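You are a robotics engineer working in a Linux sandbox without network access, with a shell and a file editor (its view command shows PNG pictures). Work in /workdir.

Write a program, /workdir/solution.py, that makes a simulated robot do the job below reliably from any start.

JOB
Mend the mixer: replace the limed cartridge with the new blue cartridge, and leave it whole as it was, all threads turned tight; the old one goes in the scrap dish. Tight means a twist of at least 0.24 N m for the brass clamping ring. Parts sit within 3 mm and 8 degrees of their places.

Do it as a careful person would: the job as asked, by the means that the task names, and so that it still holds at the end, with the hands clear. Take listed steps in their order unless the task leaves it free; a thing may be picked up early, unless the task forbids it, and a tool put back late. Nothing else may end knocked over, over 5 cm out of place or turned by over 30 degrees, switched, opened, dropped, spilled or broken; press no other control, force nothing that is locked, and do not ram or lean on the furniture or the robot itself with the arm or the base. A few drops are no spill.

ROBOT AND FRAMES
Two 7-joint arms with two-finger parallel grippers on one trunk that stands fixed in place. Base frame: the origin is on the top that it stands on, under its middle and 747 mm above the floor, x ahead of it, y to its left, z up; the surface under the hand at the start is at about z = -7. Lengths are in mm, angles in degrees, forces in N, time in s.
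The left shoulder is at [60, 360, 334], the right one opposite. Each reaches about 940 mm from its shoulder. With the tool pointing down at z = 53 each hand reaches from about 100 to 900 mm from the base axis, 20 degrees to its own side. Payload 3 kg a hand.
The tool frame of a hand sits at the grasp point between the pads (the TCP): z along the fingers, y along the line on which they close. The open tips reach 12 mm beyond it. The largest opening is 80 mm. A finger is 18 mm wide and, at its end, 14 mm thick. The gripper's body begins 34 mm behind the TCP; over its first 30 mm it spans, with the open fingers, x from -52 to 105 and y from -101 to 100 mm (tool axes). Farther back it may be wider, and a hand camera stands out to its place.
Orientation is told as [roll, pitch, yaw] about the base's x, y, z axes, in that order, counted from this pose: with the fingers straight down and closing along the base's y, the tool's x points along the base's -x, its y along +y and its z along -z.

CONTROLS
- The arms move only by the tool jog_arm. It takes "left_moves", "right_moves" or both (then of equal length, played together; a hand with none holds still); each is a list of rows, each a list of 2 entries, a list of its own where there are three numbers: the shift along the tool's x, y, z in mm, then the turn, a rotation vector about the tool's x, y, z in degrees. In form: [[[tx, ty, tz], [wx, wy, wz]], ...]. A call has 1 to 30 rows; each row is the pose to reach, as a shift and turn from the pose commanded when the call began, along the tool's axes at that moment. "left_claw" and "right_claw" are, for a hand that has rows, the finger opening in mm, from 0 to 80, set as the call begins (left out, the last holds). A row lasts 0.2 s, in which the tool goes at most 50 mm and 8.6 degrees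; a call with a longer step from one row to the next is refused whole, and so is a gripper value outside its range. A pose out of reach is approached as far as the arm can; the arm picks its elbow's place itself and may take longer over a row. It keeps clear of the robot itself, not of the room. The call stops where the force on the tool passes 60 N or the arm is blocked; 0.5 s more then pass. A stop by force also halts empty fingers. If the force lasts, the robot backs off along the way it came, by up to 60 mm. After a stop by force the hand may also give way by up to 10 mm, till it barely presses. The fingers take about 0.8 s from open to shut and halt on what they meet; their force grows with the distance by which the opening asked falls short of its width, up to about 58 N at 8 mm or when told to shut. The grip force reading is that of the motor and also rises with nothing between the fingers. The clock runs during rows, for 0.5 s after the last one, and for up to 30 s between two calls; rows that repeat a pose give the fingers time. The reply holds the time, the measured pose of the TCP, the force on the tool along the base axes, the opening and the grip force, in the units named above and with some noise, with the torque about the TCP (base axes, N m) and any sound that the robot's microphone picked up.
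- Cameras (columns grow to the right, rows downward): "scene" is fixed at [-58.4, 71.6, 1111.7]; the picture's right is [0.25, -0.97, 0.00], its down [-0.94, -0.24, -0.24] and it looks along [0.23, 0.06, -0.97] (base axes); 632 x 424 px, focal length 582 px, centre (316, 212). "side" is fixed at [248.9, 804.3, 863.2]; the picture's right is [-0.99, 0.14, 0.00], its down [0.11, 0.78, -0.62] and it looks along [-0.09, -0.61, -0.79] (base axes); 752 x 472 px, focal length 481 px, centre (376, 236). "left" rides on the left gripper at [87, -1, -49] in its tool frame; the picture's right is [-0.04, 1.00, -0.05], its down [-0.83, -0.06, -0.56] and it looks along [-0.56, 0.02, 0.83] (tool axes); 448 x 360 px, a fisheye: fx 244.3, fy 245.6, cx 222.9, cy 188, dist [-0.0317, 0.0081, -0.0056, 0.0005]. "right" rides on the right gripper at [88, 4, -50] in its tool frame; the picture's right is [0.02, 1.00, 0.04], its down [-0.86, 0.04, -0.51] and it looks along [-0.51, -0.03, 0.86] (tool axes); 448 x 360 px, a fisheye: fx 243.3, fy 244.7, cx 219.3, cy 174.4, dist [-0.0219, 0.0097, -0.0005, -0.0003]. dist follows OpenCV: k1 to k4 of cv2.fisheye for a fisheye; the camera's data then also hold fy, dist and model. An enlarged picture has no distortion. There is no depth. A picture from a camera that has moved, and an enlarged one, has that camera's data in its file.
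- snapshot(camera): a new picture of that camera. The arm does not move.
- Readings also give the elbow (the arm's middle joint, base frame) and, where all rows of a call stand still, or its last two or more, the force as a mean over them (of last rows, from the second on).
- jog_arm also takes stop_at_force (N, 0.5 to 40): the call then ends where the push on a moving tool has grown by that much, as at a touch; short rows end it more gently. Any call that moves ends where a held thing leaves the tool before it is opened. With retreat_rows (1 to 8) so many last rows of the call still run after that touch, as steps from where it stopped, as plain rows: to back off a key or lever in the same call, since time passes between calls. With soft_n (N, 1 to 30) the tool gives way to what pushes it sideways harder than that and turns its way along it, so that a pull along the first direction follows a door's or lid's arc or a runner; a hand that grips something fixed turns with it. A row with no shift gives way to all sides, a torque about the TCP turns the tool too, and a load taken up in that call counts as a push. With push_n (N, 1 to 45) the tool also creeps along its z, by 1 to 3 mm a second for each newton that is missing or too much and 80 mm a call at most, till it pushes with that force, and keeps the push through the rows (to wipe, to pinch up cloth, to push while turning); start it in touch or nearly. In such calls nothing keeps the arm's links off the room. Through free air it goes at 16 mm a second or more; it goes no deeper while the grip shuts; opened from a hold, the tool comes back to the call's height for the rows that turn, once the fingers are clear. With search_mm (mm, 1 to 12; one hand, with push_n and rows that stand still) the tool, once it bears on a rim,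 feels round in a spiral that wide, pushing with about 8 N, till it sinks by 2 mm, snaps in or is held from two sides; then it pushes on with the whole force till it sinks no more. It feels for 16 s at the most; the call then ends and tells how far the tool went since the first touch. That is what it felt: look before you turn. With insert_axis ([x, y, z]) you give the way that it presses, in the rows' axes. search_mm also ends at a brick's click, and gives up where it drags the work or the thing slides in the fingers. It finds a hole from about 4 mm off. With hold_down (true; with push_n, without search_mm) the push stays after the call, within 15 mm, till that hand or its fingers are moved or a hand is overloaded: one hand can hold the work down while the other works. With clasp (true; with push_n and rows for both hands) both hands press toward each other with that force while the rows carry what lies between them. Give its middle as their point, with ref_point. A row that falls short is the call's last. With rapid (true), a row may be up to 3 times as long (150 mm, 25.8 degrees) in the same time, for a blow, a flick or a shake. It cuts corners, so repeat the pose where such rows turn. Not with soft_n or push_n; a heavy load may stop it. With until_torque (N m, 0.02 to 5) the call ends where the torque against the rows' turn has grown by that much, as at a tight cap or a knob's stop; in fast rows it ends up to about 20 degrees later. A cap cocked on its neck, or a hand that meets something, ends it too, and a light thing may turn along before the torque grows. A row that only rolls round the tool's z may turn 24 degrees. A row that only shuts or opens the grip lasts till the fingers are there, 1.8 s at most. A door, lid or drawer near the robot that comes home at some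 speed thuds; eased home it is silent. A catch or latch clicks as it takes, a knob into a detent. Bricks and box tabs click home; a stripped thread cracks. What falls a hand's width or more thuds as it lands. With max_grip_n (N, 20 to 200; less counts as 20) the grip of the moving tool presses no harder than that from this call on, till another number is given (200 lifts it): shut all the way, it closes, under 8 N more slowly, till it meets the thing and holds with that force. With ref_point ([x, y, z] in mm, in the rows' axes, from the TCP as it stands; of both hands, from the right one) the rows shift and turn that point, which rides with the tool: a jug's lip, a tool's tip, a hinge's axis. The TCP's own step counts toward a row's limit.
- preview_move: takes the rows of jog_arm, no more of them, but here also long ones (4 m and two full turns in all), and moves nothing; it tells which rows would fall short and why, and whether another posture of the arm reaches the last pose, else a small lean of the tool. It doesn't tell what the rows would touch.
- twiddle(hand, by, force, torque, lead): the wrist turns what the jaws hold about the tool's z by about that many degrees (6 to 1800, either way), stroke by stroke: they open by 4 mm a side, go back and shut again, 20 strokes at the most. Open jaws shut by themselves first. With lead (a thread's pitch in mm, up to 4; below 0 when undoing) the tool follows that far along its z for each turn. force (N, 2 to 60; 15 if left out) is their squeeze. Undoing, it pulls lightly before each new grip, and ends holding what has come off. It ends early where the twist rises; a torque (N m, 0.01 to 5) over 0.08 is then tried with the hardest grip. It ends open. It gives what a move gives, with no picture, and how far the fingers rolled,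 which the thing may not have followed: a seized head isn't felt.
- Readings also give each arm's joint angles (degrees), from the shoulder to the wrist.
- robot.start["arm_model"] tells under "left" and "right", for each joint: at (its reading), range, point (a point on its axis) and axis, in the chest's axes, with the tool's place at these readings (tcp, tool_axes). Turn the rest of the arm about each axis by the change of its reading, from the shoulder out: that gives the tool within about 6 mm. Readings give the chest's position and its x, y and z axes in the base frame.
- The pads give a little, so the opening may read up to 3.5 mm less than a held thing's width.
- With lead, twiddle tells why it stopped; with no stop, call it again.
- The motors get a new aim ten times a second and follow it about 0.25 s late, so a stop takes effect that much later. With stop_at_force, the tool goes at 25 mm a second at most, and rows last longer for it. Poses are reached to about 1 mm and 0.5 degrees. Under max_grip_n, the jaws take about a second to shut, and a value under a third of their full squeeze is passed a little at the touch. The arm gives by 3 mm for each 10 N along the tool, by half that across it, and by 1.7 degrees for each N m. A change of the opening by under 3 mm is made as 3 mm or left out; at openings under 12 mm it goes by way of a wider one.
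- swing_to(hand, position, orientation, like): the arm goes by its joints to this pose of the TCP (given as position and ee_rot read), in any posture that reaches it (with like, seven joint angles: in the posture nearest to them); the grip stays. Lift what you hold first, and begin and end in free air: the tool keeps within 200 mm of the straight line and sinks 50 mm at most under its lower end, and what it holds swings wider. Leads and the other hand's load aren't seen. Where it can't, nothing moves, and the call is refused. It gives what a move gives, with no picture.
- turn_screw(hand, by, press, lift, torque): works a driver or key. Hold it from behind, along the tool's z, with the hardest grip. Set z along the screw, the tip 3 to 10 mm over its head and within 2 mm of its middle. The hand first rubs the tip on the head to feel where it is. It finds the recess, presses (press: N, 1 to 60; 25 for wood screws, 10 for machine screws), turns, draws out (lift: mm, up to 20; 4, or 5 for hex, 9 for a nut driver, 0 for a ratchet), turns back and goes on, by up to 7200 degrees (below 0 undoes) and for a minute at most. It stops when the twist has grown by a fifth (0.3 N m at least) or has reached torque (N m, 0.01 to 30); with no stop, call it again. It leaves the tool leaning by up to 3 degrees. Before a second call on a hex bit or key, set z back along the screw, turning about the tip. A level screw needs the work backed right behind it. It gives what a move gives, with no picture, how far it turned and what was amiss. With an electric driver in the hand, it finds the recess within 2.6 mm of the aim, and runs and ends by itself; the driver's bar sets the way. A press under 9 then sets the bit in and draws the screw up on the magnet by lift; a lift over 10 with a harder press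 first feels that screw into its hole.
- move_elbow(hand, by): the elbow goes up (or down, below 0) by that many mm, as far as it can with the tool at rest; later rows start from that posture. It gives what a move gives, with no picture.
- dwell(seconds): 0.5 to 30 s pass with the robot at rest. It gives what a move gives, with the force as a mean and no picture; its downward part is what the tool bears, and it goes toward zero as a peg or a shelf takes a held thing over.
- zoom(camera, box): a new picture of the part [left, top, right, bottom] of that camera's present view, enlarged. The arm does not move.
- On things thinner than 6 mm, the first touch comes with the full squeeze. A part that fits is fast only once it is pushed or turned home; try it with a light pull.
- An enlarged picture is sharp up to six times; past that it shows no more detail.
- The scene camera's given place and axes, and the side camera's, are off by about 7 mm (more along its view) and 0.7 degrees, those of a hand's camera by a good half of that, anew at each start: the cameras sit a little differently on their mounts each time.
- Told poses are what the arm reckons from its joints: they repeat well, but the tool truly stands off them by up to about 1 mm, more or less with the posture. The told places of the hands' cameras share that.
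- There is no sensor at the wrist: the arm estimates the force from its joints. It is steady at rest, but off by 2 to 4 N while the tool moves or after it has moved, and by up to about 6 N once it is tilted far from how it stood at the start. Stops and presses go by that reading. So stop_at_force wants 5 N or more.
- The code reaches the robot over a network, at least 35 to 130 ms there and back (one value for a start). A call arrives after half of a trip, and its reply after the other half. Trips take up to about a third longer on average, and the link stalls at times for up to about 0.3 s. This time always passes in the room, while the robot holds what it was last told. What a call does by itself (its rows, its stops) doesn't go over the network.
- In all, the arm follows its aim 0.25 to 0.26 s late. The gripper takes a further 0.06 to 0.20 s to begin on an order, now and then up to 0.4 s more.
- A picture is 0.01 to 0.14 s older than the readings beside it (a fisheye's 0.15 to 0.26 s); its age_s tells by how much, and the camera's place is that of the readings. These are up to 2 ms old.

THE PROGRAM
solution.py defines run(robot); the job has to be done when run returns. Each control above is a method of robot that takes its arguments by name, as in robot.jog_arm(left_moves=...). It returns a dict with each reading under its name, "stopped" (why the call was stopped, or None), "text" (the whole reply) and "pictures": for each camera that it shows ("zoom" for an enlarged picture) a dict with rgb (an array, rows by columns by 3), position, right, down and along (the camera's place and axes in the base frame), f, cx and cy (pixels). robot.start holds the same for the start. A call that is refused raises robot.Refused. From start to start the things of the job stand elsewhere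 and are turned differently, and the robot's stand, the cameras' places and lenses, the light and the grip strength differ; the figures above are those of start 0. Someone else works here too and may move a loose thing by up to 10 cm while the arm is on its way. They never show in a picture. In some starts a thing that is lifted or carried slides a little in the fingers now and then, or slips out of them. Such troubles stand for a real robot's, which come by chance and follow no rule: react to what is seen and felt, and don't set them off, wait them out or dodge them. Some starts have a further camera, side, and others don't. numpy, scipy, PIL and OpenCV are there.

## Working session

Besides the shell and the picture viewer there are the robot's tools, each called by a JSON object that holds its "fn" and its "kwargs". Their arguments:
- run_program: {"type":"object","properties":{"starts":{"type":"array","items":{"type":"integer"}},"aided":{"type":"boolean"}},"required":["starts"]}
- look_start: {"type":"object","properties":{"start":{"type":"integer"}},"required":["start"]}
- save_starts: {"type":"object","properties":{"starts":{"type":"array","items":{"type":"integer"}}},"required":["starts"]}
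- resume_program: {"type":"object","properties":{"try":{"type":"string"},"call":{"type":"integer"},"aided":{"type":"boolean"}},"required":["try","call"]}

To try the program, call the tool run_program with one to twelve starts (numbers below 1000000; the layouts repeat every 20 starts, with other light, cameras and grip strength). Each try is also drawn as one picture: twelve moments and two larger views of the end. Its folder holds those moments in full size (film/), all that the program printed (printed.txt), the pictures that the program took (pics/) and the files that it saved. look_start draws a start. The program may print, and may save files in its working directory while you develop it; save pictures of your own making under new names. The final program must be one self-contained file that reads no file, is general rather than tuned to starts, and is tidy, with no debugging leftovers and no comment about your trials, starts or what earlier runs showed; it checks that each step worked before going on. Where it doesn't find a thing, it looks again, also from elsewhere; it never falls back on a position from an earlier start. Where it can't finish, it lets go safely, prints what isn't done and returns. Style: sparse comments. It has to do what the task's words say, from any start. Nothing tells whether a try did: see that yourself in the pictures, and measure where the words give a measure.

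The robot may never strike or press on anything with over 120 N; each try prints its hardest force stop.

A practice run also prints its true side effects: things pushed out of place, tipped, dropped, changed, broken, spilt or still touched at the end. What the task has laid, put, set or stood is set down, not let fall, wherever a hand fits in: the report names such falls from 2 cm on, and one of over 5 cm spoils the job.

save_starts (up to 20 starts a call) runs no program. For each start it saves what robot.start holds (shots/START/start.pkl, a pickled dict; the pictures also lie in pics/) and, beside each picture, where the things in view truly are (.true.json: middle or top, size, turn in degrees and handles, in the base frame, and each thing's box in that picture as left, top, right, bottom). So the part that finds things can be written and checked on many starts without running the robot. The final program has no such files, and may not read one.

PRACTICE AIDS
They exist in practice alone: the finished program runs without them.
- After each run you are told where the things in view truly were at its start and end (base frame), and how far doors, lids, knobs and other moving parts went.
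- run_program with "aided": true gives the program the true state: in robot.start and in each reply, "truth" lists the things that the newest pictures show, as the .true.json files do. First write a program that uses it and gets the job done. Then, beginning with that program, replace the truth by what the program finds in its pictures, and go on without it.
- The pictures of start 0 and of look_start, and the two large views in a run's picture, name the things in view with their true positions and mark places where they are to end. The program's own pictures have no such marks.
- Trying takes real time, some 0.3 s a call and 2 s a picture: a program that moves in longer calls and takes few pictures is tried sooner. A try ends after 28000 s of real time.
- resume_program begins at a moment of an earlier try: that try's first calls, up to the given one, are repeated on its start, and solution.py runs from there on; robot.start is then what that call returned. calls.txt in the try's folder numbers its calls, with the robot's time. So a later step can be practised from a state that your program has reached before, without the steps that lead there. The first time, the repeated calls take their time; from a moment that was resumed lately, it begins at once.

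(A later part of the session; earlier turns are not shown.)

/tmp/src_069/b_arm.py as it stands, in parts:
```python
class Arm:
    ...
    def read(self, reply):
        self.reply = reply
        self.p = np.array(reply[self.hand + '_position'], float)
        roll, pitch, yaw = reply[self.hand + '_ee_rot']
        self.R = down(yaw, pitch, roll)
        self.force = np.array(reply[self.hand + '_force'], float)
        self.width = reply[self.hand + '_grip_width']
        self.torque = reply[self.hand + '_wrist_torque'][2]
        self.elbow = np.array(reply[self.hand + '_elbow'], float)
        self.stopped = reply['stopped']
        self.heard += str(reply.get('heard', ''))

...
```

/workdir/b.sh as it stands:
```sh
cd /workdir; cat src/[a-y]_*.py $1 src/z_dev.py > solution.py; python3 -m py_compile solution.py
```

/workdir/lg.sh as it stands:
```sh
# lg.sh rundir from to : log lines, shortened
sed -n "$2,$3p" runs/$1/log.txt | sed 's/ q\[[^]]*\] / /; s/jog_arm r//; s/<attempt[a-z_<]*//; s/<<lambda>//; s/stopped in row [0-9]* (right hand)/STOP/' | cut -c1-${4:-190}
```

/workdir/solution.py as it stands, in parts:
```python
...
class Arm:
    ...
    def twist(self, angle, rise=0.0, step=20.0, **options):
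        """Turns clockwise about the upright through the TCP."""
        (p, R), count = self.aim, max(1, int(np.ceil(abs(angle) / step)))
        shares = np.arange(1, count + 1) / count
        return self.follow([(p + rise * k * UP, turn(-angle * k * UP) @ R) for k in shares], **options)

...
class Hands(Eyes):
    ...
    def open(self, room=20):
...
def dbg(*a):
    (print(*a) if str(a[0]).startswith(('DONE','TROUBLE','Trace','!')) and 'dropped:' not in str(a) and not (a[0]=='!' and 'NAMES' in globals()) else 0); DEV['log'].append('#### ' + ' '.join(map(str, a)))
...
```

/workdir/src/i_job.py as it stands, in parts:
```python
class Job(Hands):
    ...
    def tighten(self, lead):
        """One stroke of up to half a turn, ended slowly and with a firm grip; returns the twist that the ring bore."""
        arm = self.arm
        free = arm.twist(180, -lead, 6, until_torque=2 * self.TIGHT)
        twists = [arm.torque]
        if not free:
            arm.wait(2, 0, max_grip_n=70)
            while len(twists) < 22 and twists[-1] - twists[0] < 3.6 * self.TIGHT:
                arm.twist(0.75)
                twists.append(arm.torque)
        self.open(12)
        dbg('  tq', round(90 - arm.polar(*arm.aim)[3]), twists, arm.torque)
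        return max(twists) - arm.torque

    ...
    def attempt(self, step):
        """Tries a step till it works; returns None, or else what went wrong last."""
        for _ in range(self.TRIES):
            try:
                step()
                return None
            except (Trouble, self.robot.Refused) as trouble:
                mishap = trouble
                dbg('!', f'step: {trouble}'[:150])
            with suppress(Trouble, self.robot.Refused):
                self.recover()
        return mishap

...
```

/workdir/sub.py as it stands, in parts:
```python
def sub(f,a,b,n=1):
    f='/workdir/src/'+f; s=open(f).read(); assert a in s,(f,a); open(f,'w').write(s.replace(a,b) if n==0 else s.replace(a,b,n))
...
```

```bash
cd /workdir; cp -r src /tmp/src_069; grep -l crack runs/069*/log.txt; for f in runs/069*/log.txt; do echo $f; grep "#   tq\|loose limed" $f | grep -E "\[.*,.*\]|loose"; done; grep -n "under the lever" runs/069_start133/log.txt; sh lg.sh 069_start133 50 90 190
```

```text
runs/069_start109/log.txt
####   loose limed cartridge 13 5 
####   tq 24 [-0.09, 0.19, 0.43, 0.81] 0.03
runs/069_start127/log.txt
####   loose limed cartridge 6 1.2 
####   tq 151 [-0.05, -0.11, 0.14, 0.36, 0.61, 0.65, 0.77, 0.67, 0.69, 0.58, 0.57, 0.46, 0.37, 0.48, 0.61, 0.66, 0.55, 0.5, 0.53, 0.63, 0.56, 0.46] -0.06
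runs/069_start133/log.txt
####   loose limed cartridge 15 5 
####   tq 40 [0.06, 0.13, 0.01, 0.06, 0.03, 0.19, 0.76, 0.85, 0.89, 1.02] 0.18
runs/069_start134/log.txt
####   loose limed cartridge 6 0 
####   tq 42 [-0.13, 0.26, 0.28, 0.63, 0.72, 0.76] 0.05
runs/069_start135/log.txt
####   loose limed cartridge 6 0 
####   tq 84 [0.06, 0.41, 0.52, 0.71, 1.26] 0.15
runs/069_start136/log.txt
####   loose limed cartridge 13 5 
####   tq 149 [0.24, 0.17, 0.21, 0.24, 0.19, 0.32, 0.73, 1.08, 1.61] 0.18
runs/069_start137/log.txt
####   loose limed cartridge 9 3.2 
####   tq 49 [-0.25, 0.13, 0.09, 0.41, 0.45, 0.43, 0.59, 0.59, 0.56, 0.58, 0.44, 0.59, 0.56, 0.67] -0.06
runs/069_start86/log.txt
####   loose limed cartridge 4 0 
####   tq 193 [-0.06, 0.16, 0.41, 0.65, 0.69, 0.59, 0.56, 0.6, 0.55, 0.56, 0.55, 0.55, 0.53, 0.49, 0.42, 0.42, 0.37, 0.39, 0.35, 0.36, 0.38, 0.39] 0.0
69:#### ! step: something is under the lever
####   loose lever 4 0 pop
46 lift_clear<pick_up<lift_for<put_aside  t57.7  p[292.9, 169.2, 193.1] [-0.3, 0.3, 167.4] F[0.9, -0.9, -2.2] Tz-0.08 w39.4/49.6  
        T mixer lever [258.0, 177.0, 167.0] y-103.0 t10 z[143.0, 190.0]
47 check_hold<lift_clear<pick_up<lift_for zoom
        T brass clamping ring [293.0, 169.0, 118.0] y-47.0 t0 z[111.0, 125.0]
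        T mixer lever [259.0, 177.0, 167.0] y-103.0 t10 z[143.0, 190.0]
####   hold 20 [-8.8  0.2  4.4] [ 0.2 21.6 -0.6] 0.43 4.6
48 easiest<set_down<put_aside<take_off preview_move right every row is in reach
        T mixer lever [259.0, 177.0, 166.0] y-103.0 t10 z[143.0, 190.0]
49 travel<carry<set_down<put_aside  t63.2  p[425.9, -61.9, 46.7] [0.0, -21.3, 167.0] F[-0.4, -0.5, -0.3] Tz0.09 w39.4/48.8  
        T mixer lever [384.0, -52.0, 35.0] y-104.0 t11 z[11.0, 59.0]
50 check_hold<carry<set_down<put_aside zoom
        T mixer lever [384.0, -52.0, 35.0] y-104.0 t11 z[11.0, 58.0]
####   hold 20 [ 0.3 -0.2  0.2] [-0.2 -0.9 -3.8] 0.51 0.4
51 lower<set_down<put_aside<take_off  t65.7 {'stop_at_force': 10.0} p[426.1, -61.4, 30.3] [0.0, -21.3, 167.1] F[1.2, -0.6, 2.0] Tz0.15 w39.4/49.3 STOP: the force on the tool changed by as mu
        T mixer lever [386.0, -52.0, 12.0] y-104.0 t0 z[-2.0, 25.0]
52 lower<set_down<put_aside<take_off  t67.0 {'stop_at_force': 10.0} p[426.0, -61.4, 30.2] [0.0, -21.3, 167.1] F[1.0, -1.2, 2.1] Tz0.12 w39.4/48.9 STOP: the force on the tool changed by as mu
        T mixer lever [386.0, -51.0, 12.0] y-104.0 t0 z[-2.0, 25.0]
####   set 13.4
#### ! step: something is under the lever
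53 park<recover jog_arm l t67.8  p[399.9, 450.2, 589.9] [0.0, 0.0, 0.1] F[0.5, 1.3, -1.1] Tz-0.08 w80.0/0.0  
        T mixer lever [386.0, -51.0, 12.0] y-103.0 t0 z[-2.0, 25.0]
54 lift_clear<recover  t69.0  p[425.8, -60.5, 49.9] [0.0, -21.3, 167.0] F[-0.1, -0.8, -0.8] Tz0.22 w39.4/48.4  
        T mixer lever [385.0, -51.0, 31.0] y-104.0 t0 z[18.0, 45.0]
55 check_hold<lift_clear<recover zoom
####   hold 20 [ 8.3  0.  11.3] [0.1 1.  2. ] 0.6 10.3
56 easiest<set_down<recover preview_move right every row is in reach
57 travel<carry<set_down<recover  t71.7  p[486.4, -41.3, 59.9] [-0.6, -22.3, 168.8] F[1.1, -0.5, 1.0] Tz0.27 w39.4/49.7  
        T mixer lever [445.0, -32.0, 42.0] y-102.0 t1 z[28.0, 57.0]
58 check_hold<carry<set_down<recover zoom
####   hold 20 [-1.  -0.1  0.6] [ 0.1 -0.  -0.4] 0.6 0.3
59 lower<set_down<recover  t74.1 {'stop_at_force': 10.0} p[486.4, -41.0, 39.7] [-0.6, -22.3, 168.8] F[-1.3, 1.2, -0.6] Tz0.23 w39.4/49.4  
        T mixer lever [445.0, -32.0, 22.0] y-102.0 t1 z[7.0, 36.0]
60 lower<set_down<recover  t76.9 {'stop_at_force': 7.0} p[486.5, -41.0, 30.3] [-0.5, -22.3, 168.7] F[-0.9, -0.9, 2.6] Tz0.27 w39.4/49.1 STOP: the force on the tool changed by as much as was 
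        T mixer lever [446.0, -32.0, 12.0] y-102.0 t1 z[-2.0, 26.0]
61 lower<set_down<recover  t78.3 {'stop_at_force': 7.0} p[486.6, -41.5, 30.3] [-0.5, -22.3, 168.7] F[-1.0, -0.6, 2.0] Tz0.25 w39.4/48.6 STOP: the force on the tool changed by as much as was 
        T mixer lever [446.0, -32.0, 12.0] y-102.0 t0 z[-2.0, 26.0]
####   set -0.2
62 open<let_go<set_down<recover  t79.5 {'right_claw': 59.4} p[486.6, -41.5, 30.2] [-0.5, -22.3, 168.7] F[-0.8, -0.1, 1.3] Tz0.24 w59.4/0.1  
        T mixer lever [446.0, -32.0, 12.0] y-102.0 t0 z[-2.0, 25.0]
63 rub_off<let_go<set_down<recover  t80.8  p[486.8, -41.2, 26.7] [-0.5, -22.3, 168.7] F[-0.7, 1.4, 1.2] Tz0.43 w59.4/0.0  
```

```bash
cd /workdir && python3 - <<'EOF'
from sub import *
sub('i_job.py',"while len(twists) < 22 and twists[-1] - twists[0] < 3.6 * self.TIGHT:\n                arm.twist(0.75)","while len(twists) < 26 and twists[-1] - twists[0] < 3.2 * self.TIGHT:\n                arm.twist(0.6)")
sub('i_job.py',"except (Trouble, self.robot.Refused) as trouble:","except Exception as trouble:")
EOF
cat > final.py <<'EOF'
import glob,re,ast,collections
parts=[]
for f in sorted(glob.glob('/workdir/src/[a-y]_*.py')):
    s=''.join(l for l in open(f) if not l.strip().startswith('dbg('))
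    parts.append(s.strip('\n'))
s='\n\n\n'.join(parts)+'\n'
assert 'dbg' not in s
t=ast.parse(s)
open('/workdir/solution.py','w').write(s)
words=collections.Counter(re.findall(r'\w+',s))
for n in ast.walk(t):
    if isinstance(n,(ast.FunctionDef,ast.ClassDef)) and words[n.name]<2 and n.name!='run': print('unused',n.name)
    if isinstance(n,ast.alias) and words[(n.asname or n.name)]<2: print('unused import',n.name)
    if isinstance(n,ast.Attribute) and isinstance(n.ctx,ast.Store) and not any(isinstance(m,ast.Attribute) and m.attr==n.attr and isinstance(m.ctx,ast.Load) for m in ast.walk(t)): print('attr never read',n.attr,n.lineno)
    if isinstance(n,ast.FunctionDef):
        st={m.id for m in ast.walk(n) if isinstance(m,ast.Name) and isinstance(m.ctx,ast.Store)}|{a.arg for a in n.args.args}
        ld={m.id for m in ast.walk(n) if isinstance(m,ast.Name) and isinstance(m.ctx,ast.Load)}
        if st-ld-{'_'}: print('unused local',n.name,st-ld-{'_'})
print(len(s.splitlines()),'lines; longest',max(map(len,s.splitlines())),'; over 120:',sum(len(l)>120 for l in s.splitlines()))
EOF
python3 final.py; awk 'length>120{print FILENAME":"FNR": "length}' src/[a-y]*.py | wc -l
```

```text
attr never read reply 156
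1617 lines; longest 136 ; over 120: 26
28
```

```bash
cd /workdir && python3 - <<'EOF'
from sub import *
sub('b_arm.py',"        self.reply = reply\n","")
EOF
python3 final.py; awk 'length>120 && !/dbg\(/{print FILENAME":"FNR": "$0}' src/[a-y]*.py
```

```text
1616 lines; longest 136 ; over 120: 26
src/a_geom.py:18:                        ((-53, -18, -85), (0, 18, -45)), ((0, -15, -100), (80, 15, -70)), ((73, -25, -88), (109, 25, -49))])
src/a_geom.py:20:                          for x, y, z in ((-52, 20, -47), (-18, 101, -36), (18, 101, -36), (94, 25, -48), (108, 25, -70))])
src/b_arm.py:143:                 self.read(self.robot.swing_to(hand=self.hand, position=[380, 100 * self.side, 380], orientation=[0, 0, -84 * self.side],
src/d_shapes.py:85:                [(22.2, 0), (22.2, 20.4), (11.2, 20.5), (11.2, 24.5)], [(22.2, 0), (25.3, 0), (11.2, 20.5), (11.2, 24.5)])
src/d_shapes.py:125:     step = length(sum(sign * view.sample(lines + k * aside + sign * gap, image)[0] for k in (-1, 0, 1) for sign in (1, -1))) / 3
src/d_shapes.py:178:         flipped = refine(views, shape, standing.foot + shape.height * UP, axes * [1, -1, -1], np.diag([5, 5, 0.5]), 5 * UP)
src/d_shapes.py:204:     guesses = best_places([view], [edge_maps(view, p, 2)], shape, [(p + tip @ (foot - p) + slides, tip @ axes) for tip in tips], 3)
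src/e_bench.py:88:             spots = [foot + scale * (r * radial + a * aside + h * axes[:, 2]) for r in out for a in across for h in (31, 33, 35)]
src/f_scene.py:130:         return np.vstack([self.fixtures, self.bench.obstacles(), rim + 3 * UP, rim + 6 * unit(self.dish - rim) + 5 * UP, *parts])
src/f_scene.py:137:         fingers = min(box_distance(pads, (-9, -opening, -10), (9, 15, TIPS)), box_distance(pads, (-11, 10, -PALM), (11, 26, -12)))
src/f_scene.py:148:         room = headroom > 3 and tip_height(p, R, opening) > self.level - 3 and self.clearance(arm, p, R, opening, obstacles)
src/g_eyes.py:31:                 if box_distance(local, (-r, -r, 0), (4.5 * r if self.held is scene.lever else r, r, self.held.shape.height)) < 12:
src/g_eyes.py:33:             return scene.clearance(arm, q, Q, max(claw or 0, arm.width), obstacles) < 15 or length(obstacles - q).min() < 35
src/g_eyes.py:74:         blues = [blue for _, blue in find_blue(views, scene.level) if length(blue - scene.base) > 45 and scene.bench.bare_share(blue)]
src/g_eyes.py:85:         for wrist, pitch, roll, offset in ((15, 0, 0, (0, 0, 130)), (-100, 15, 0, (10, 30, 90)), (-100, 0, 0, (0, 0, 50)),
src/g_eyes.py:153:         guesses = [(vote * scene.bench.bare_share(place) / (1 + (length(place - part.middle) / 500) ** 2), place + 22 * UP)
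src/g_eyes.py:170:             twin = any(length(middle - other.middle) < 12 and not other.fitted for other in scene.parts if other is not part)
src/h_hands.py:11:                 yield cost + abs(wrap(spin)) / 40, Hold((height + min(abs(lean), 30) / 10) * UP - back * R[:, 2], R, width)
src/h_hands.py:45:             rise = max(0, ground + 1.5 - tip_height(p, R, hold.width + self.ROOM), self.scene.level + 4 - hand_height(p, R))
src/h_hands.py:57:             cost += 250 * sum(length(here[0] - p) < 15 and abs(here[1][:, 1] @ R[:, 1]) > 0.8 for p, R in self.failed_grips)
src/h_hands.py:59:                 options += [(cost + self.awkwardness(hold, goal, obstacles), hold, here, tool_pose(hold, *goal)) for goal in goals]
src/h_hands.py:69:             if cost < worst and not (among(here, too_far) or among(there, too_far)) and in_reach(here) and in_reach(here, there):
src/h_hands.py:217:             meeting = np.array([520.0, 0.0, 470.0]), turn(-90 * toward(0)) @ upright(90 + roll - heading(self.hold.R[:, 0]))
src/h_hands.py:219:             if giver.reaches(tool_pose(self.hold, *meeting), over=470) and taker.reaches(tool_pose(hold, *meeting), over=None):
src/i_job.py:13:         for pull, sway in [(4, 0), (6, 0), (6, 1.2), (7, 2.2), (7, 3.2), (9, 3.2), (9, 4.2), (11, 5), (13, 5)] + 12 * [(15, 5)]:
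src/i_job.py:65:         loose = [other for other in (scene.lever, scene.shroud, scene.ring, scene.new) if other is not part and not other.fitted]
```

{"fn": "run_program", "kwargs": {"starts": [138,139,140,141,142,143,144,145,146,147,148,149]}}

```text
start 138: the program ran to its end; ended at 643 s after 404 calls; force stops 0; side effects: none; picture: runs/070_start138/film.png
truly, at the start (base frame, mm): blue cartridge middle [315.0, 83.0, 35.0], turned 138.0 degrees; chrome shroud middle [234.0, 79.0, 119.0], turned -80.0 degrees; mixer lever middle [201.0, 73.0, 152.0], turned -80.0 degrees; scrap dish top [208.0, -132.0, 1.0], turned -31.0 degrees; basin mixer leaflet middle [460.0, 337.0, 137.0], turned -77.0 degrees
truly, at the end (base frame, mm): blue cartridge middle [233.0, 78.0, 119.0], turned -77.0 degrees; chrome shroud middle [234.0, 79.0, 119.0], turned -79.0 degrees; mixer lever middle [201.0, 73.0, 152.0], turned -80.0 degrees; limed cartridge middle [208.0, -132.0, 39.0], turned -89.0 degrees; scrap dish top [208.0, -132.0, 1.0], turned -31.0 degrees
The mixer is mended, and the limed cartridge is in the scrap dish.

start 139: the program ran to its end; ended at 619 s after 394 calls; force stops 0; side effects: none; picture: runs/070_start139/film.png
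truly, at the start (base frame, mm): blue cartridge middle [153.0, 62.0, 32.0], turned -121.0 degrees; chrome shroud middle [310.0, 47.0, 116.0], turned -83.0 degrees; mixer lever middle [275.0, 43.0, 151.0], turned -83.0 degrees; scrap dish top [412.0, -185.0, -3.0], turned -77.0 degrees; red scrap dish middle [412.0, -185.0, 4.0], turned -77.0 degrees; basin mixer leaflet middle [556.0, 479.0, 135.0], turned -83.0 degrees
truly, at the end (base frame, mm): blue cartridge middle [308.0, 47.0, 117.0], turned -84.0 degrees; chrome shroud middle [310.0, 47.0, 116.0], turned -83.0 degrees; mixer lever middle [276.0, 42.0, 151.0], turned -82.0 degrees; limed cartridge middle [411.0, -184.0, 36.0], turned -119.0 degrees; scrap dish top [413.0, -185.0, -3.0], turned -77.0 degrees
The mixer is mended, and the limed cartridge is in the scrap dish.

start 140: the program ran to its end; ended at 691 s after 423 calls; force stops 0; side effects: none; picture: runs/070_start140/film.png
truly, at the start (base frame, mm): blue cartridge middle [252.0, 161.0, 33.0], turned -74.0 degrees; chrome shroud middle [199.0, 77.0, 119.0], turned -77.0 degrees; mixer lever middle [165.0, 69.0, 153.0], turned -77.0 degrees; scrap dish top [76.0, -139.0, -3.0], turned 13.0 degrees; basin mixer leaflet middle [474.0, 401.0, 122.0], turned -86.0 degrees
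truly, at the end (base frame, mm): blue cartridge middle [197.0, 77.0, 119.0], turned -79.0 degrees; chrome shroud middle [199.0, 77.0, 119.0], turned -107.0 degrees; mixer lever middle [165.0, 70.0, 153.0], turned -78.0 degrees; limed cartridge middle [81.0, -139.0, 37.0], turned -86.0 degrees; scrap dish top [76.0, -139.0, -3.0], turned 13.0 degrees
The mixer is mended, and the limed cartridge is in the scrap dish.

start 141: the program ran to its end; ended at 895 s after 522 calls; force stops 0; side effects: none; picture: runs/070_start141/film.png
truly, at the start (base frame, mm): blue cartridge middle [325.0, 117.0, 29.0], turned -107.0 degrees; chrome shroud middle [260.0, 152.0, 105.0], turned -80.0 degrees; mixer lever middle [230.0, 147.0, 135.0], turned -80.0 degrees; scrap dish top [151.0, -195.0, -2.0], turned -88.0 degrees; basin mixer leaflet middle [580.0, 387.0, 126.0], turned -78.0 degrees
truly, at the end (base frame, mm): blue cartridge middle [258.0, 152.0, 105.0], turned -83.0 degrees; chrome shroud middle [260.0, 152.0, 105.0], turned -80.0 degrees; mixer lever middle [229.0, 148.0, 135.0], turned -84.0 degrees; limed cartridge middle [147.0, -198.0, 33.0], turned -59.0 degrees; scrap dish top [151.0, -195.0, -2.0], turned -88.0 degrees
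The mixer is mended, and the limed cartridge is in the scrap dish.

start 142: the program ran to its end; ended at 735 s after 465 calls; force stops 0; side effects: none; picture: runs/070_start142/film.png
truly, at the start (base frame, mm): blue cartridge middle [105.0, 138.0, 28.0], turned -75.0 degrees; chrome shroud middle [265.0, 206.0, 111.0], turned -82.0 degrees; mixer lever middle [232.0, 201.0, 145.0], turned -82.0 degrees; scrap dish top [211.0, -18.0, -6.0], turned -132.0 degrees; basin mixer leaflet middle [512.0, 592.0, 114.0], turned -67.0 degrees
truly, at the end (base frame, mm): blue cartridge middle [264.0, 206.0, 111.0], turned -80.0 degrees; chrome shroud middle [265.0, 206.0, 111.0], turned -82.0 degrees; mixer lever middle [232.0, 201.0, 145.0], turned -82.0 degrees; limed cartridge middle [209.0, -19.0, 32.0], turned -89.0 degrees; scrap dish top [212.0, -17.0, -6.0], turned -132.0 degrees
The mixer is mended, and the limed cartridge is in the scrap dish.

start 143: the program ran to its end; ended at 2514 s after 943 calls; force stops 0; side effects: none; picture: runs/070_start143/film.png
truly, at the start (base frame, mm): blue cartridge middle [342.0, 18.0, 32.0], turned -160.0 degrees; chrome shroud middle [302.0, 125.0, 106.0], turned -93.0 degrees; mixer lever middle [272.0, 126.0, 136.0], turned -93.0 degrees; scrap dish top [208.0, -175.0, 2.0], turned -99.0 degrees; basin mixer leaflet middle [605.0, 282.0, 127.0], turned -113.0 degrees
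truly, at the end (base frame, mm): blue cartridge middle [301.0, 125.0, 106.0], turned -93.0 degrees; chrome shroud middle [302.0, 125.0, 106.0], turned -93.0 degrees; mixer lever middle [272.0, 126.0, 136.0], turned -93.0 degrees; limed cartridge middle [210.0, -177.0, 36.0], turned 91.0 degrees; scrap dish top [208.0, -175.0, 2.0], turned -99.0 degrees
The mixer is mended, and the limed cartridge is in the scrap dish.

start 144: the program ran to its end; ended at 644 s after 420 calls; force stops 0; side effects: none; picture: runs/070_start144/film.png
truly, at the start (base frame, mm): blue cartridge middle [244.0, 48.0, 34.0], turned 164.0 degrees; chrome shroud middle [304.0, 216.0, 115.0], turned -87.0 degrees; mixer lever middle [271.0, 214.0, 148.0], turned -87.0 degrees; scrap dish top [257.0, -73.0, 0.0], turned -105.0 degrees; basin mixer leaflet middle [621.0, 606.0, 128.0], turned -103.0 degrees
truly, at the end (base frame, mm): blue cartridge middle [303.0, 216.0, 115.0], turned -87.0 degrees; chrome shroud middle [304.0, 216.0, 115.0], turned -88.0 degrees; mixer lever middle [271.0, 214.0, 148.0], turned -87.0 degrees; limed cartridge middle [254.0, -73.0, 38.0], turned -89.0 degrees; scrap dish top [257.0, -73.0, 0.0], turned -105.0 degrees
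The mixer is mended, and the limed cartridge is in the scrap dish.

start 145: the program ran to its end; ended at 690 s after 479 calls; force stops 0; side effects: none; picture: runs/070_start145/film.png
truly, at the start (base frame, mm): blue cartridge middle [207.0, -163.0, 37.0], turned 34.0 degrees; chrome shroud middle [259.0, 57.0, 116.0], turned -77.0 degrees; mixer lever middle [228.0, 50.0, 148.0], turned -77.0 degrees; scrap dish top [406.0, 95.0, 4.0], turned -162.0 degrees; basin mixer leaflet middle [476.0, 522.0, 131.0], turned -86.0 degrees
truly, at the end (base frame, mm): blue cartridge middle [257.0, 57.0, 116.0], turned -73.0 degrees; chrome shroud middle [259.0, 57.0, 116.0], turned -77.0 degrees; mixer lever middle [228.0, 50.0, 148.0], turned -77.0 degrees; limed cartridge middle [405.0, 95.0, 40.0], turned -58.0 degrees; scrap dish top [406.0, 95.0, 4.0], turned -162.0 degrees
The mixer is mended, and the limed cartridge is in the scrap dish.

start 146: the program ran to its end; ended at 584 s after 383 calls; force stops 0; side effects: none; picture: runs/070_start146/film.png
truly, at the start (base frame, mm): blue cartridge middle [162.0, 38.0, 26.0], turned 75.0 degrees; chrome shroud middle [305.0, 139.0, 101.0], turned -95.0 degrees; mixer lever middle [274.0, 141.0, 131.0], turned -95.0 degrees; scrap dish top [238.0, -96.0, -4.0], turned -120.0 degrees; basin mixer leaflet middle [660.0, 383.0, 121.0], turned -98.0 degrees
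truly, at the end (base frame, mm): blue cartridge middle [303.0, 139.0, 101.0], turned -95.0 degrees; chrome shroud middle [305.0, 139.0, 101.0], turned -90.0 degrees; mixer lever middle [274.0, 141.0, 131.0], turned -94.0 degrees; limed cartridge middle [236.0, -95.0, 30.0], turned -88.0 degrees; scrap dish top [239.0, -96.0, -4.0], turned -120.0 degrees
The mixer is mended, and the limed cartridge is in the scrap dish.

start 147: the program ran to its end; ended at 705 s after 484 calls; force stops 0; side effects: none; picture: runs/070_start147/film.png
truly, at the start (base frame, mm): blue cartridge middle [142.0, 140.0, 26.0], turned -151.0 degrees; chrome shroud middle [222.0, 204.0, 104.0], turned -76.0 degrees; mixer lever middle [191.0, 196.0, 136.0], turned -76.0 degrees; scrap dish top [171.0, -70.0, -6.0], turned -42.0 degrees; basin mixer leaflet middle [440.0, 552.0, 123.0], turned -91.0 degrees
truly, at the end (base frame, mm): blue cartridge middle [221.0, 203.0, 104.0], turned -75.0 degrees; chrome shroud middle [222.0, 204.0, 104.0], turned -76.0 degrees; mixer lever middle [191.0, 196.0, 136.0], turned -77.0 degrees; limed cartridge middle [168.0, -72.0, 30.0], turned -89.0 degrees; scrap dish top [171.0, -70.0, -6.0], turned -42.0 degrees
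The mixer is mended, and the limed cartridge is in the scrap dish.

start 148: the program ran to its end; ended at 753 s after 442 calls; force stops 0; side effects: none; picture: runs/070_start148/film.png
truly, at the start (base frame, mm): blue cartridge middle [389.0, -23.0, 33.0], turned 83.0 degrees; chrome shroud middle [323.0, 91.0, 119.0], turned -95.0 degrees; mixer lever middle [288.0, 94.0, 154.0], turned -95.0 degrees; scrap dish top [215.0, -73.0, -3.0], turned -43.0 degrees; basin mixer leaflet middle [632.0, 339.0, 121.0], turned -104.0 degrees
truly, at the end (base frame, mm): blue cartridge middle [322.0, 91.0, 120.0], turned -95.0 degrees; chrome shroud middle [323.0, 91.0, 119.0], turned -95.0 degrees; mixer lever middle [288.0, 94.0, 154.0], turned -95.0 degrees; limed cartridge middle [213.0, -73.0, 37.0], turned -89.0 degrees; scrap dish top [215.0, -73.0, -3.0], turned -43.0 degrees
The mixer is mended, and the limed cartridge is in the scrap dish.

start 149: the program ran to its end; ended at 690 s after 444 calls; force stops 0; side effects: none; picture: runs/070_start149/film.png
truly, at the start (base frame, mm): blue cartridge middle [333.0, 15.0, 34.0], turned 160.0 degrees; chrome shroud middle [279.0, -79.0, 112.0], turned -102.0 degrees; mixer lever middle [248.0, -73.0, 144.0], turned -102.0 degrees; scrap dish top [76.0, -157.0, 1.0], turned -166.0 degrees; basin mixer leaflet middle [626.0, 85.0, 140.0], turned -87.0 degrees
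truly, at the end (base frame, mm): blue cartridge middle [278.0, -79.0, 113.0], turned -101.0 degrees; chrome shroud middle [279.0, -79.0, 112.0], turned -101.0 degrees; mixer lever middle [248.0, -73.0, 144.0], turned -101.0 degrees; limed cartridge middle [76.0, -159.0, 38.0], turned -29.0 degrees; scrap dish top [76.0, -157.0, 1.0], turned -166.0 degrees
The mixer is mended, and the limed cartridge is in the scrap dish.
```

```bash
cd /workdir && cp solution.py /tmp/solution_070.py; head -c 700 runs/070_start140/calls.txt; echo; for s in 138 139 140 141 142 143 144 145 146 147 148 149; do echo $s $(grep -c "left the tool" runs/070_start$s/calls.txt) $(grep -ci "thud" runs/070_start$s/calls.txt); done; sh b.sh
```

```text
1 2.2 s jog_arm
2 6.1 s jog_arm
3 6.4 s snapshot
4 6.6 s zoom
5 10.3 s jog_arm
6 10.8 s snapshot
7 13.0 s jog_arm
8 13.6 s snapshot
9 15.8 s jog_arm
10 16.4 s snapshot
11 16.5 s preview_move
12 19.6 s jog_arm
13 20.2 s zoom
14 20.4 s preview_move
15 24.5 s jog_arm
16 25.0 s zoom
17 25.2 s preview_move
18 26.7 s jog_arm
19 27.3 s zoom
20 27.5 s preview_move
21 29.9 s jog_arm
22 30.5 s zoom
23 30.7 s preview_move
24 33.6 s jog_arm
25 34.1 s zoom
26 34.3 s preview_move
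27 37.0 s jog_arm
28 37.6 s zoom
29 37.8 s preview_move
30 39.2 s jog_arm
31 39.8 s zoom
32 40.0 s preview_move
33 43.1 s jog_arm
34 43.6 s zoom
35 44.7 s jog_arm
36 47.6 s jog_arm
37 49.0 s jog_arm
38 50.1 s jog_arm
39 50.6 s pr
138 0 0
139 0 0
140 0 0
141 0 0
142 0 0
143 0 0
144 0 0
145 0 0
146 0 0
147 0 0
148 0 0
149 0 0
```

View /workdir/runs/070_start143/film.png

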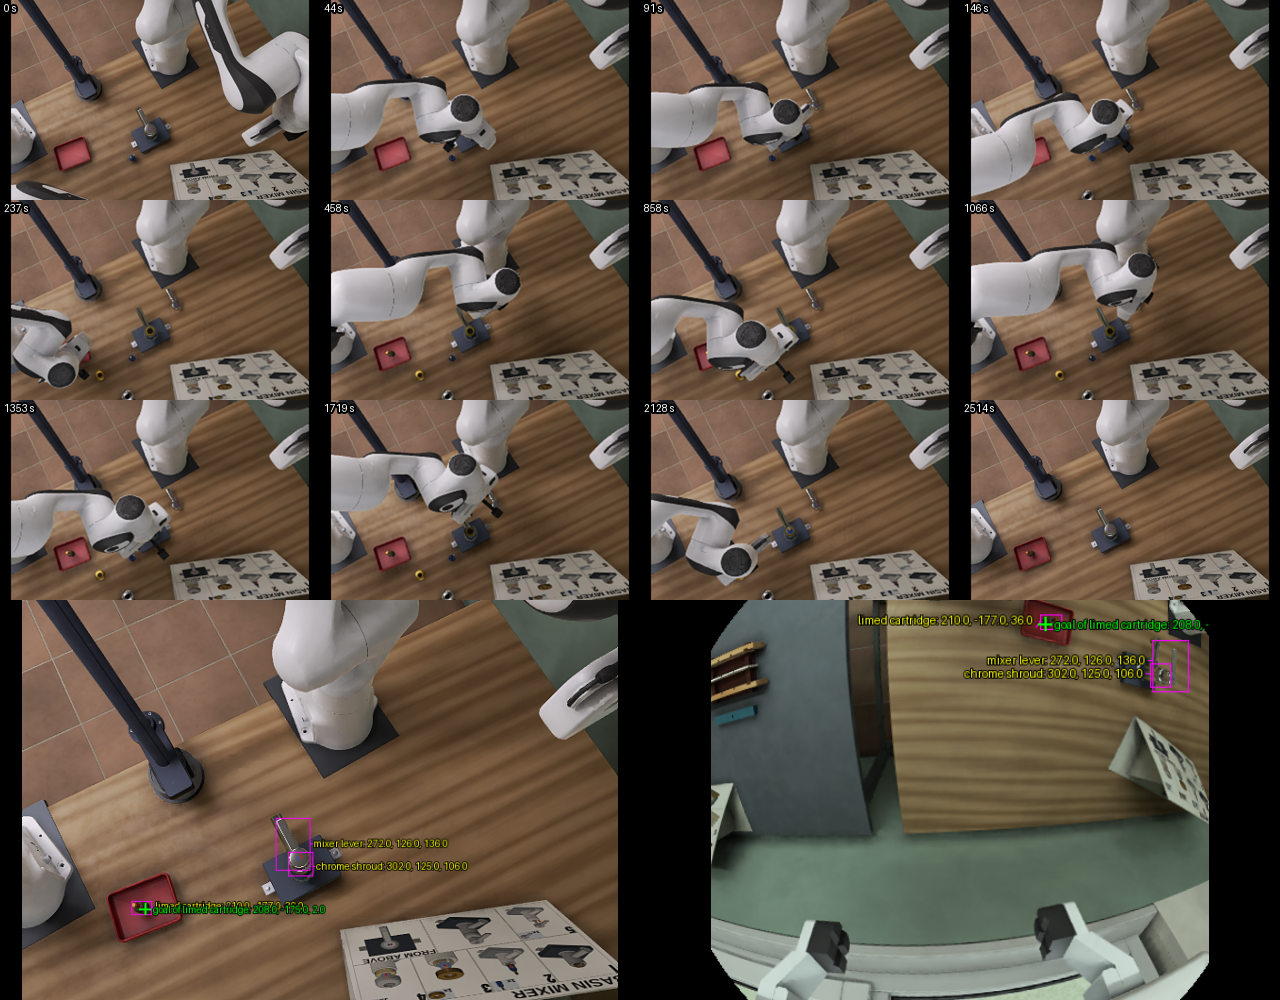

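{"fn": "run_program", "kwargs": {"starts": [140,143,141], "aided": true}}

```text
start 140: the program ran to its end; ended at 661 s after 384 calls; force stops 0; side effects: none; picture: runs/071_start140/film.png
truly, at the start (base frame, mm): blue cartridge middle [252.0, 161.0, 33.0], turned -74.0 degrees; chrome shroud middle [199.0, 77.0, 119.0], turned -77.0 degrees; mixer lever middle [165.0, 69.0, 153.0], turned -77.0 degrees; scrap dish top [76.0, -139.0, -3.0], turned 13.0 degrees; basin mixer leaflet middle [474.0, 401.0, 122.0], turned -86.0 degrees
truly, at the end (base frame, mm): blue cartridge middle [197.0, 77.0, 119.0], turned -79.0 degrees; chrome shroud middle [199.0, 77.0, 119.0], turned -76.0 degrees; mixer lever middle [165.0, 69.0, 153.0], turned -77.0 degrees; limed cartridge middle [77.0, -143.0, 37.0], turned -87.0 degrees; scrap dish top [76.0, -139.0, -3.0], turned 13.0 degrees
The mixer is mended, and the limed cartridge is in the scrap dish.
DONE
calls 384 time 661.1

start 143: the program ran to its end; ended at 719 s after 397 calls; force stops 0; side effects: none; picture: runs/071_start143/film.png
truly, at the start (base frame, mm): blue cartridge middle [342.0, 18.0, 32.0], turned -160.0 degrees; chrome shroud middle [302.0, 125.0, 106.0], turned -93.0 degrees; mixer lever middle [272.0, 126.0, 136.0], turned -93.0 degrees; scrap dish top [208.0, -175.0, 2.0], turned -99.0 degrees; basin mixer leaflet middle [605.0, 282.0, 127.0], turned -113.0 degrees
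truly, at the end (base frame, mm): blue cartridge middle [301.0, 125.0, 106.0], turned -93.0 degrees; chrome shroud middle [302.0, 125.0, 106.0], turned -93.0 degrees; mixer lever middle [272.0, 126.0, 136.0], turned -93.0 degrees; limed cartridge middle [211.0, -176.0, 36.0], turned 91.0 degrees; scrap dish top [208.0, -175.0, 2.0], turned -99.0 degrees
The mixer is mended, and the limed cartridge is in the scrap dish.
DONE
calls 397 time 718.7

start 141: the program ran to its end; ended at 793 s after 477 calls; force stops 0; side effects: none; picture: runs/071_start141/film.png
truly, at the start (base frame, mm): blue cartridge middle [325.0, 117.0, 29.0], turned -107.0 degrees; chrome shroud middle [260.0, 152.0, 105.0], turned -80.0 degrees; mixer lever middle [230.0, 147.0, 135.0], turned -80.0 degrees; scrap dish top [151.0, -195.0, -2.0], turned -88.0 degrees; basin mixer leaflet middle [580.0, 387.0, 126.0], turned -78.0 degrees
truly, at the end (base frame, mm): blue cartridge middle [258.0, 152.0, 105.0], turned -83.0 degrees; chrome shroud middle [260.0, 152.0, 105.0], turned -80.0 degrees; mixer lever middle [230.0, 148.0, 135.0], turned -82.0 degrees; limed cartridge middle [149.0, -196.0, 33.0], turned -58.0 degrees; scrap dish top [151.0, -195.0, -2.0], turned -88.0 degrees
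! step: the ring does not come up
The mixer is mended, and the limed cartridge is in the scrap dish.
DONE
calls 477 time 793.2
```

```bash
cd /workdir; grep -n "^####" runs/071_start143/log.txt | cut -c1-150 | grep "locate\|lug\|still\|hold\|dish"; grep -n "shroud" runs/071_start140/log.txt | cut -c1-120 | head -50; ls runs/070_start143/pics | wc -l; ls runs/070_start143/pics | sed -n 50,70p
```

```text
60:####   hold 18 [ 0.  -0.2  0.1] [ 0.  -0.4 -0.5] 0.66 0.2
65:####   hold 18 [-0.5 -0.5 -0.1] [-0.   0.4 -0.6] 0.58 0.4
95:####   hold 23 [ 0.7 -0.2  0.4] [-0.  -0.2  0. ] 0.59 0.5
100:####   hold 23 [0.1 0.1 0. ] [ 0.  -0.2  0. ] 0.59 0.1
174:####   hold 19 [-0.3 -0.3  0.2] [ 0.   0.5 -0. ] 0.68 0.2
180:####   hold 19 [ 0.1 -0.1  0.3] [ 0.   0.3 -0. ] 0.66 0.3
206:####   hold 12 [-0.4  0.1 -0.1] [-0.1 -1.1  1.3] 0.58 0.5
211:####   hold 12 [-0.9  0.1 -0. ] [ 0.  -0.2 -0.2] 0.66 0.5
213:#### dish [ 209.3 -176.5   15.4] [ 0.1  1.1 18. ]
219:####   hold 12 [-1.   0.1 -0.2] [ 0.  -0.1 -0.2] 0.62 0.6
242:#### locate limed cartridge [ 209.2 -178.     2. ] [0. 0. 1.] [-0.8 -1.7  1. ] 0.44
244:#### dish [ 207.6 -176.    15.4] [-1.7  0.5 18. ]
260:#### locate blue cartridge [342.9  15.7  -2.3] [0. 0. 1.] [0.9 3.7 0.3] 0.38
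261:#### lug -160.1 0.93
267:####   still blue cartridge [-0.3  1.  -0.3] 0.63
276:####   hold 12 [-0.6 -0.1  0.5] [ 0.2 -0.8  0.1] 0.65 0.3
289:####   hold 12 [-1.1  0.1  0.5] [ 0.1 -0.3 -0. ] 0.67 0.3
314:#### locate ring [ 334.6 -125.4   -2.4] [0. 0. 1.] [-0.8 -0.5  0.5] 0.42
320:####   still ring [-0.1  0.4 -0.3] 0.61
329:####   hold 19 [-0.8  0.   0.7] [-0.   0.3  0. ] 0.67 0.2
337:####   hold 19 [-0.5 -0.1  0.5] [-0.   0.3  0. ] 0.67 0.2
414:#### locate shroud [450.3 -70.5  -2.2] [0. 0. 1.] [ 0.4 -0.4  0.4] 0.42
421:####   still shroud [-0.7  0.5 -0.3] 0.65
431:####   hold 23 [ 1.2 -0.  -0.1] [ 0.  -0.2  0. ] 0.62 0.4
443:####   hold 23 [ 1.  -0.1  0.3] [-0.1 -0.1 -0. ] 0.57 0.6
483:#### locate lever [249.9 274.1  -2.4] [0. 0. 1.] [-0.6 -1.7  0.3] 0.43
491:####   still lever [-0.3  0.4 -0.3] 0.6
501:####   hold 18 [-0.8 -0.1  0.3] [ 0.  -0.3 -0.2] 0.6 0.2
507:####   hold 18 [-0.5 -0.2  0.2] [ 0.  -0.5 -0.8] 0.68 0.2
549:#### locate limed cartridge [ 209.  -177.6    1.1] [0. 0. 1.] [-0.1  0.4 -0.9] 0.38
551:#### dish [ 207.4 -176.    15.4] [-0.2  0.  18. ]
73:#### plan shroud 16 slants [0, 0] tilt 0 [400.  20.  13.] [ 0.  0. 21.]
80:        T chrome shroud [199.0, 77.0, 122.0] y-77.0 t0 z[109.0, 135.0]
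81:####   loose shroud 4 0 pop
83:        T chrome shroud [199.0, 77.0, 188.0] y-77.0 t0 z[175.0, 200.0]
86:        T chrome shroud [199.0, 76.0, 187.0] y-77.0 t0 z[175.0, 200.0]
91:        T chrome shroud [400.0, 20.0, 35.0] y-90.0 t0 z[22.0, 47.0]
93:        T chrome shroud [400.0, 19.0, 35.0] y-90.0 t0 z[22.0, 48.0]
96:        T chrome shroud [401.0, 20.0, 14.0] y-90.0 t0 z[1.0, 26.0]
98:        T chrome shroud [401.0, 20.0, 5.0] y-90.0 t0 z[-7.0, 18.0]
102:        T chrome shroud [401.0, 19.0, 5.0] y-90.0 t0 z[-7.0, 18.0]
413:#### locate shroud [400.6  18.9  -6.8] [0. 0. 1.] [-0.3 -1.1  0.5] 0.53
416:#### plan shroud 16 slants [0, 0] tilt 0 [199.  77. 127.] [ 0.  0. 21.]
420:####   still shroud [-0.3  0.1 -0.1] 0.66
426:        T chrome shroud [401.0, 19.0, 25.0] y-90.0 t0 z[12.0, 38.0]
431:        T chrome shroud [199.0, 77.0, 187.0] y-77.0 t0 z[174.0, 200.0]
435:        T chrome shroud [200.0, 77.0, 127.0] y-77.0 t0 z[114.0, 140.0]
437:        T chrome shroud [200.0, 77.0, 120.0] y-77.0 t0 z[107.0, 133.0]
439:####   on shroud 1.8  [0.1 0.3 1.8]
441:        T chrome shroud [199.0, 77.0, 120.0] y-77.0 t0 z[107.0, 132.0]
449:        T chrome shroud [199.0, 77.0, 120.0] y-77.0 t0 z[107.0, 133.0]
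452:        T chrome shroud [199.0, 77.0, 120.0] y-76.0 t0 z[107.0, 133.0]
454:        T chrome shroud [199.0, 77.0, 120.0] y-76.0 t0 z[107.0, 132.0]
456:        T chrome shroud [199.0, 78.0, 119.0] y-76.0 t0 z[107.0, 132.0]
458:        T chrome shroud [199.0, 77.0, 119.0] y-76.0 t0 z[106.0, 131.0]
418
1009_right.png
168_zoom.json
168_zoom.png
171_zoom.json
171_zoom.png
193_zoom.json
193_zoom.png
196_zoom.json
196_zoom.png
197_right.json
197_right.png
200_zoom.json
200_zoom.png
209_zoom.json
209_zoom.png
213_zoom.json
213_zoom.png
216_zoom.json
216_zoom.png
217_right.json
217_right.png
```

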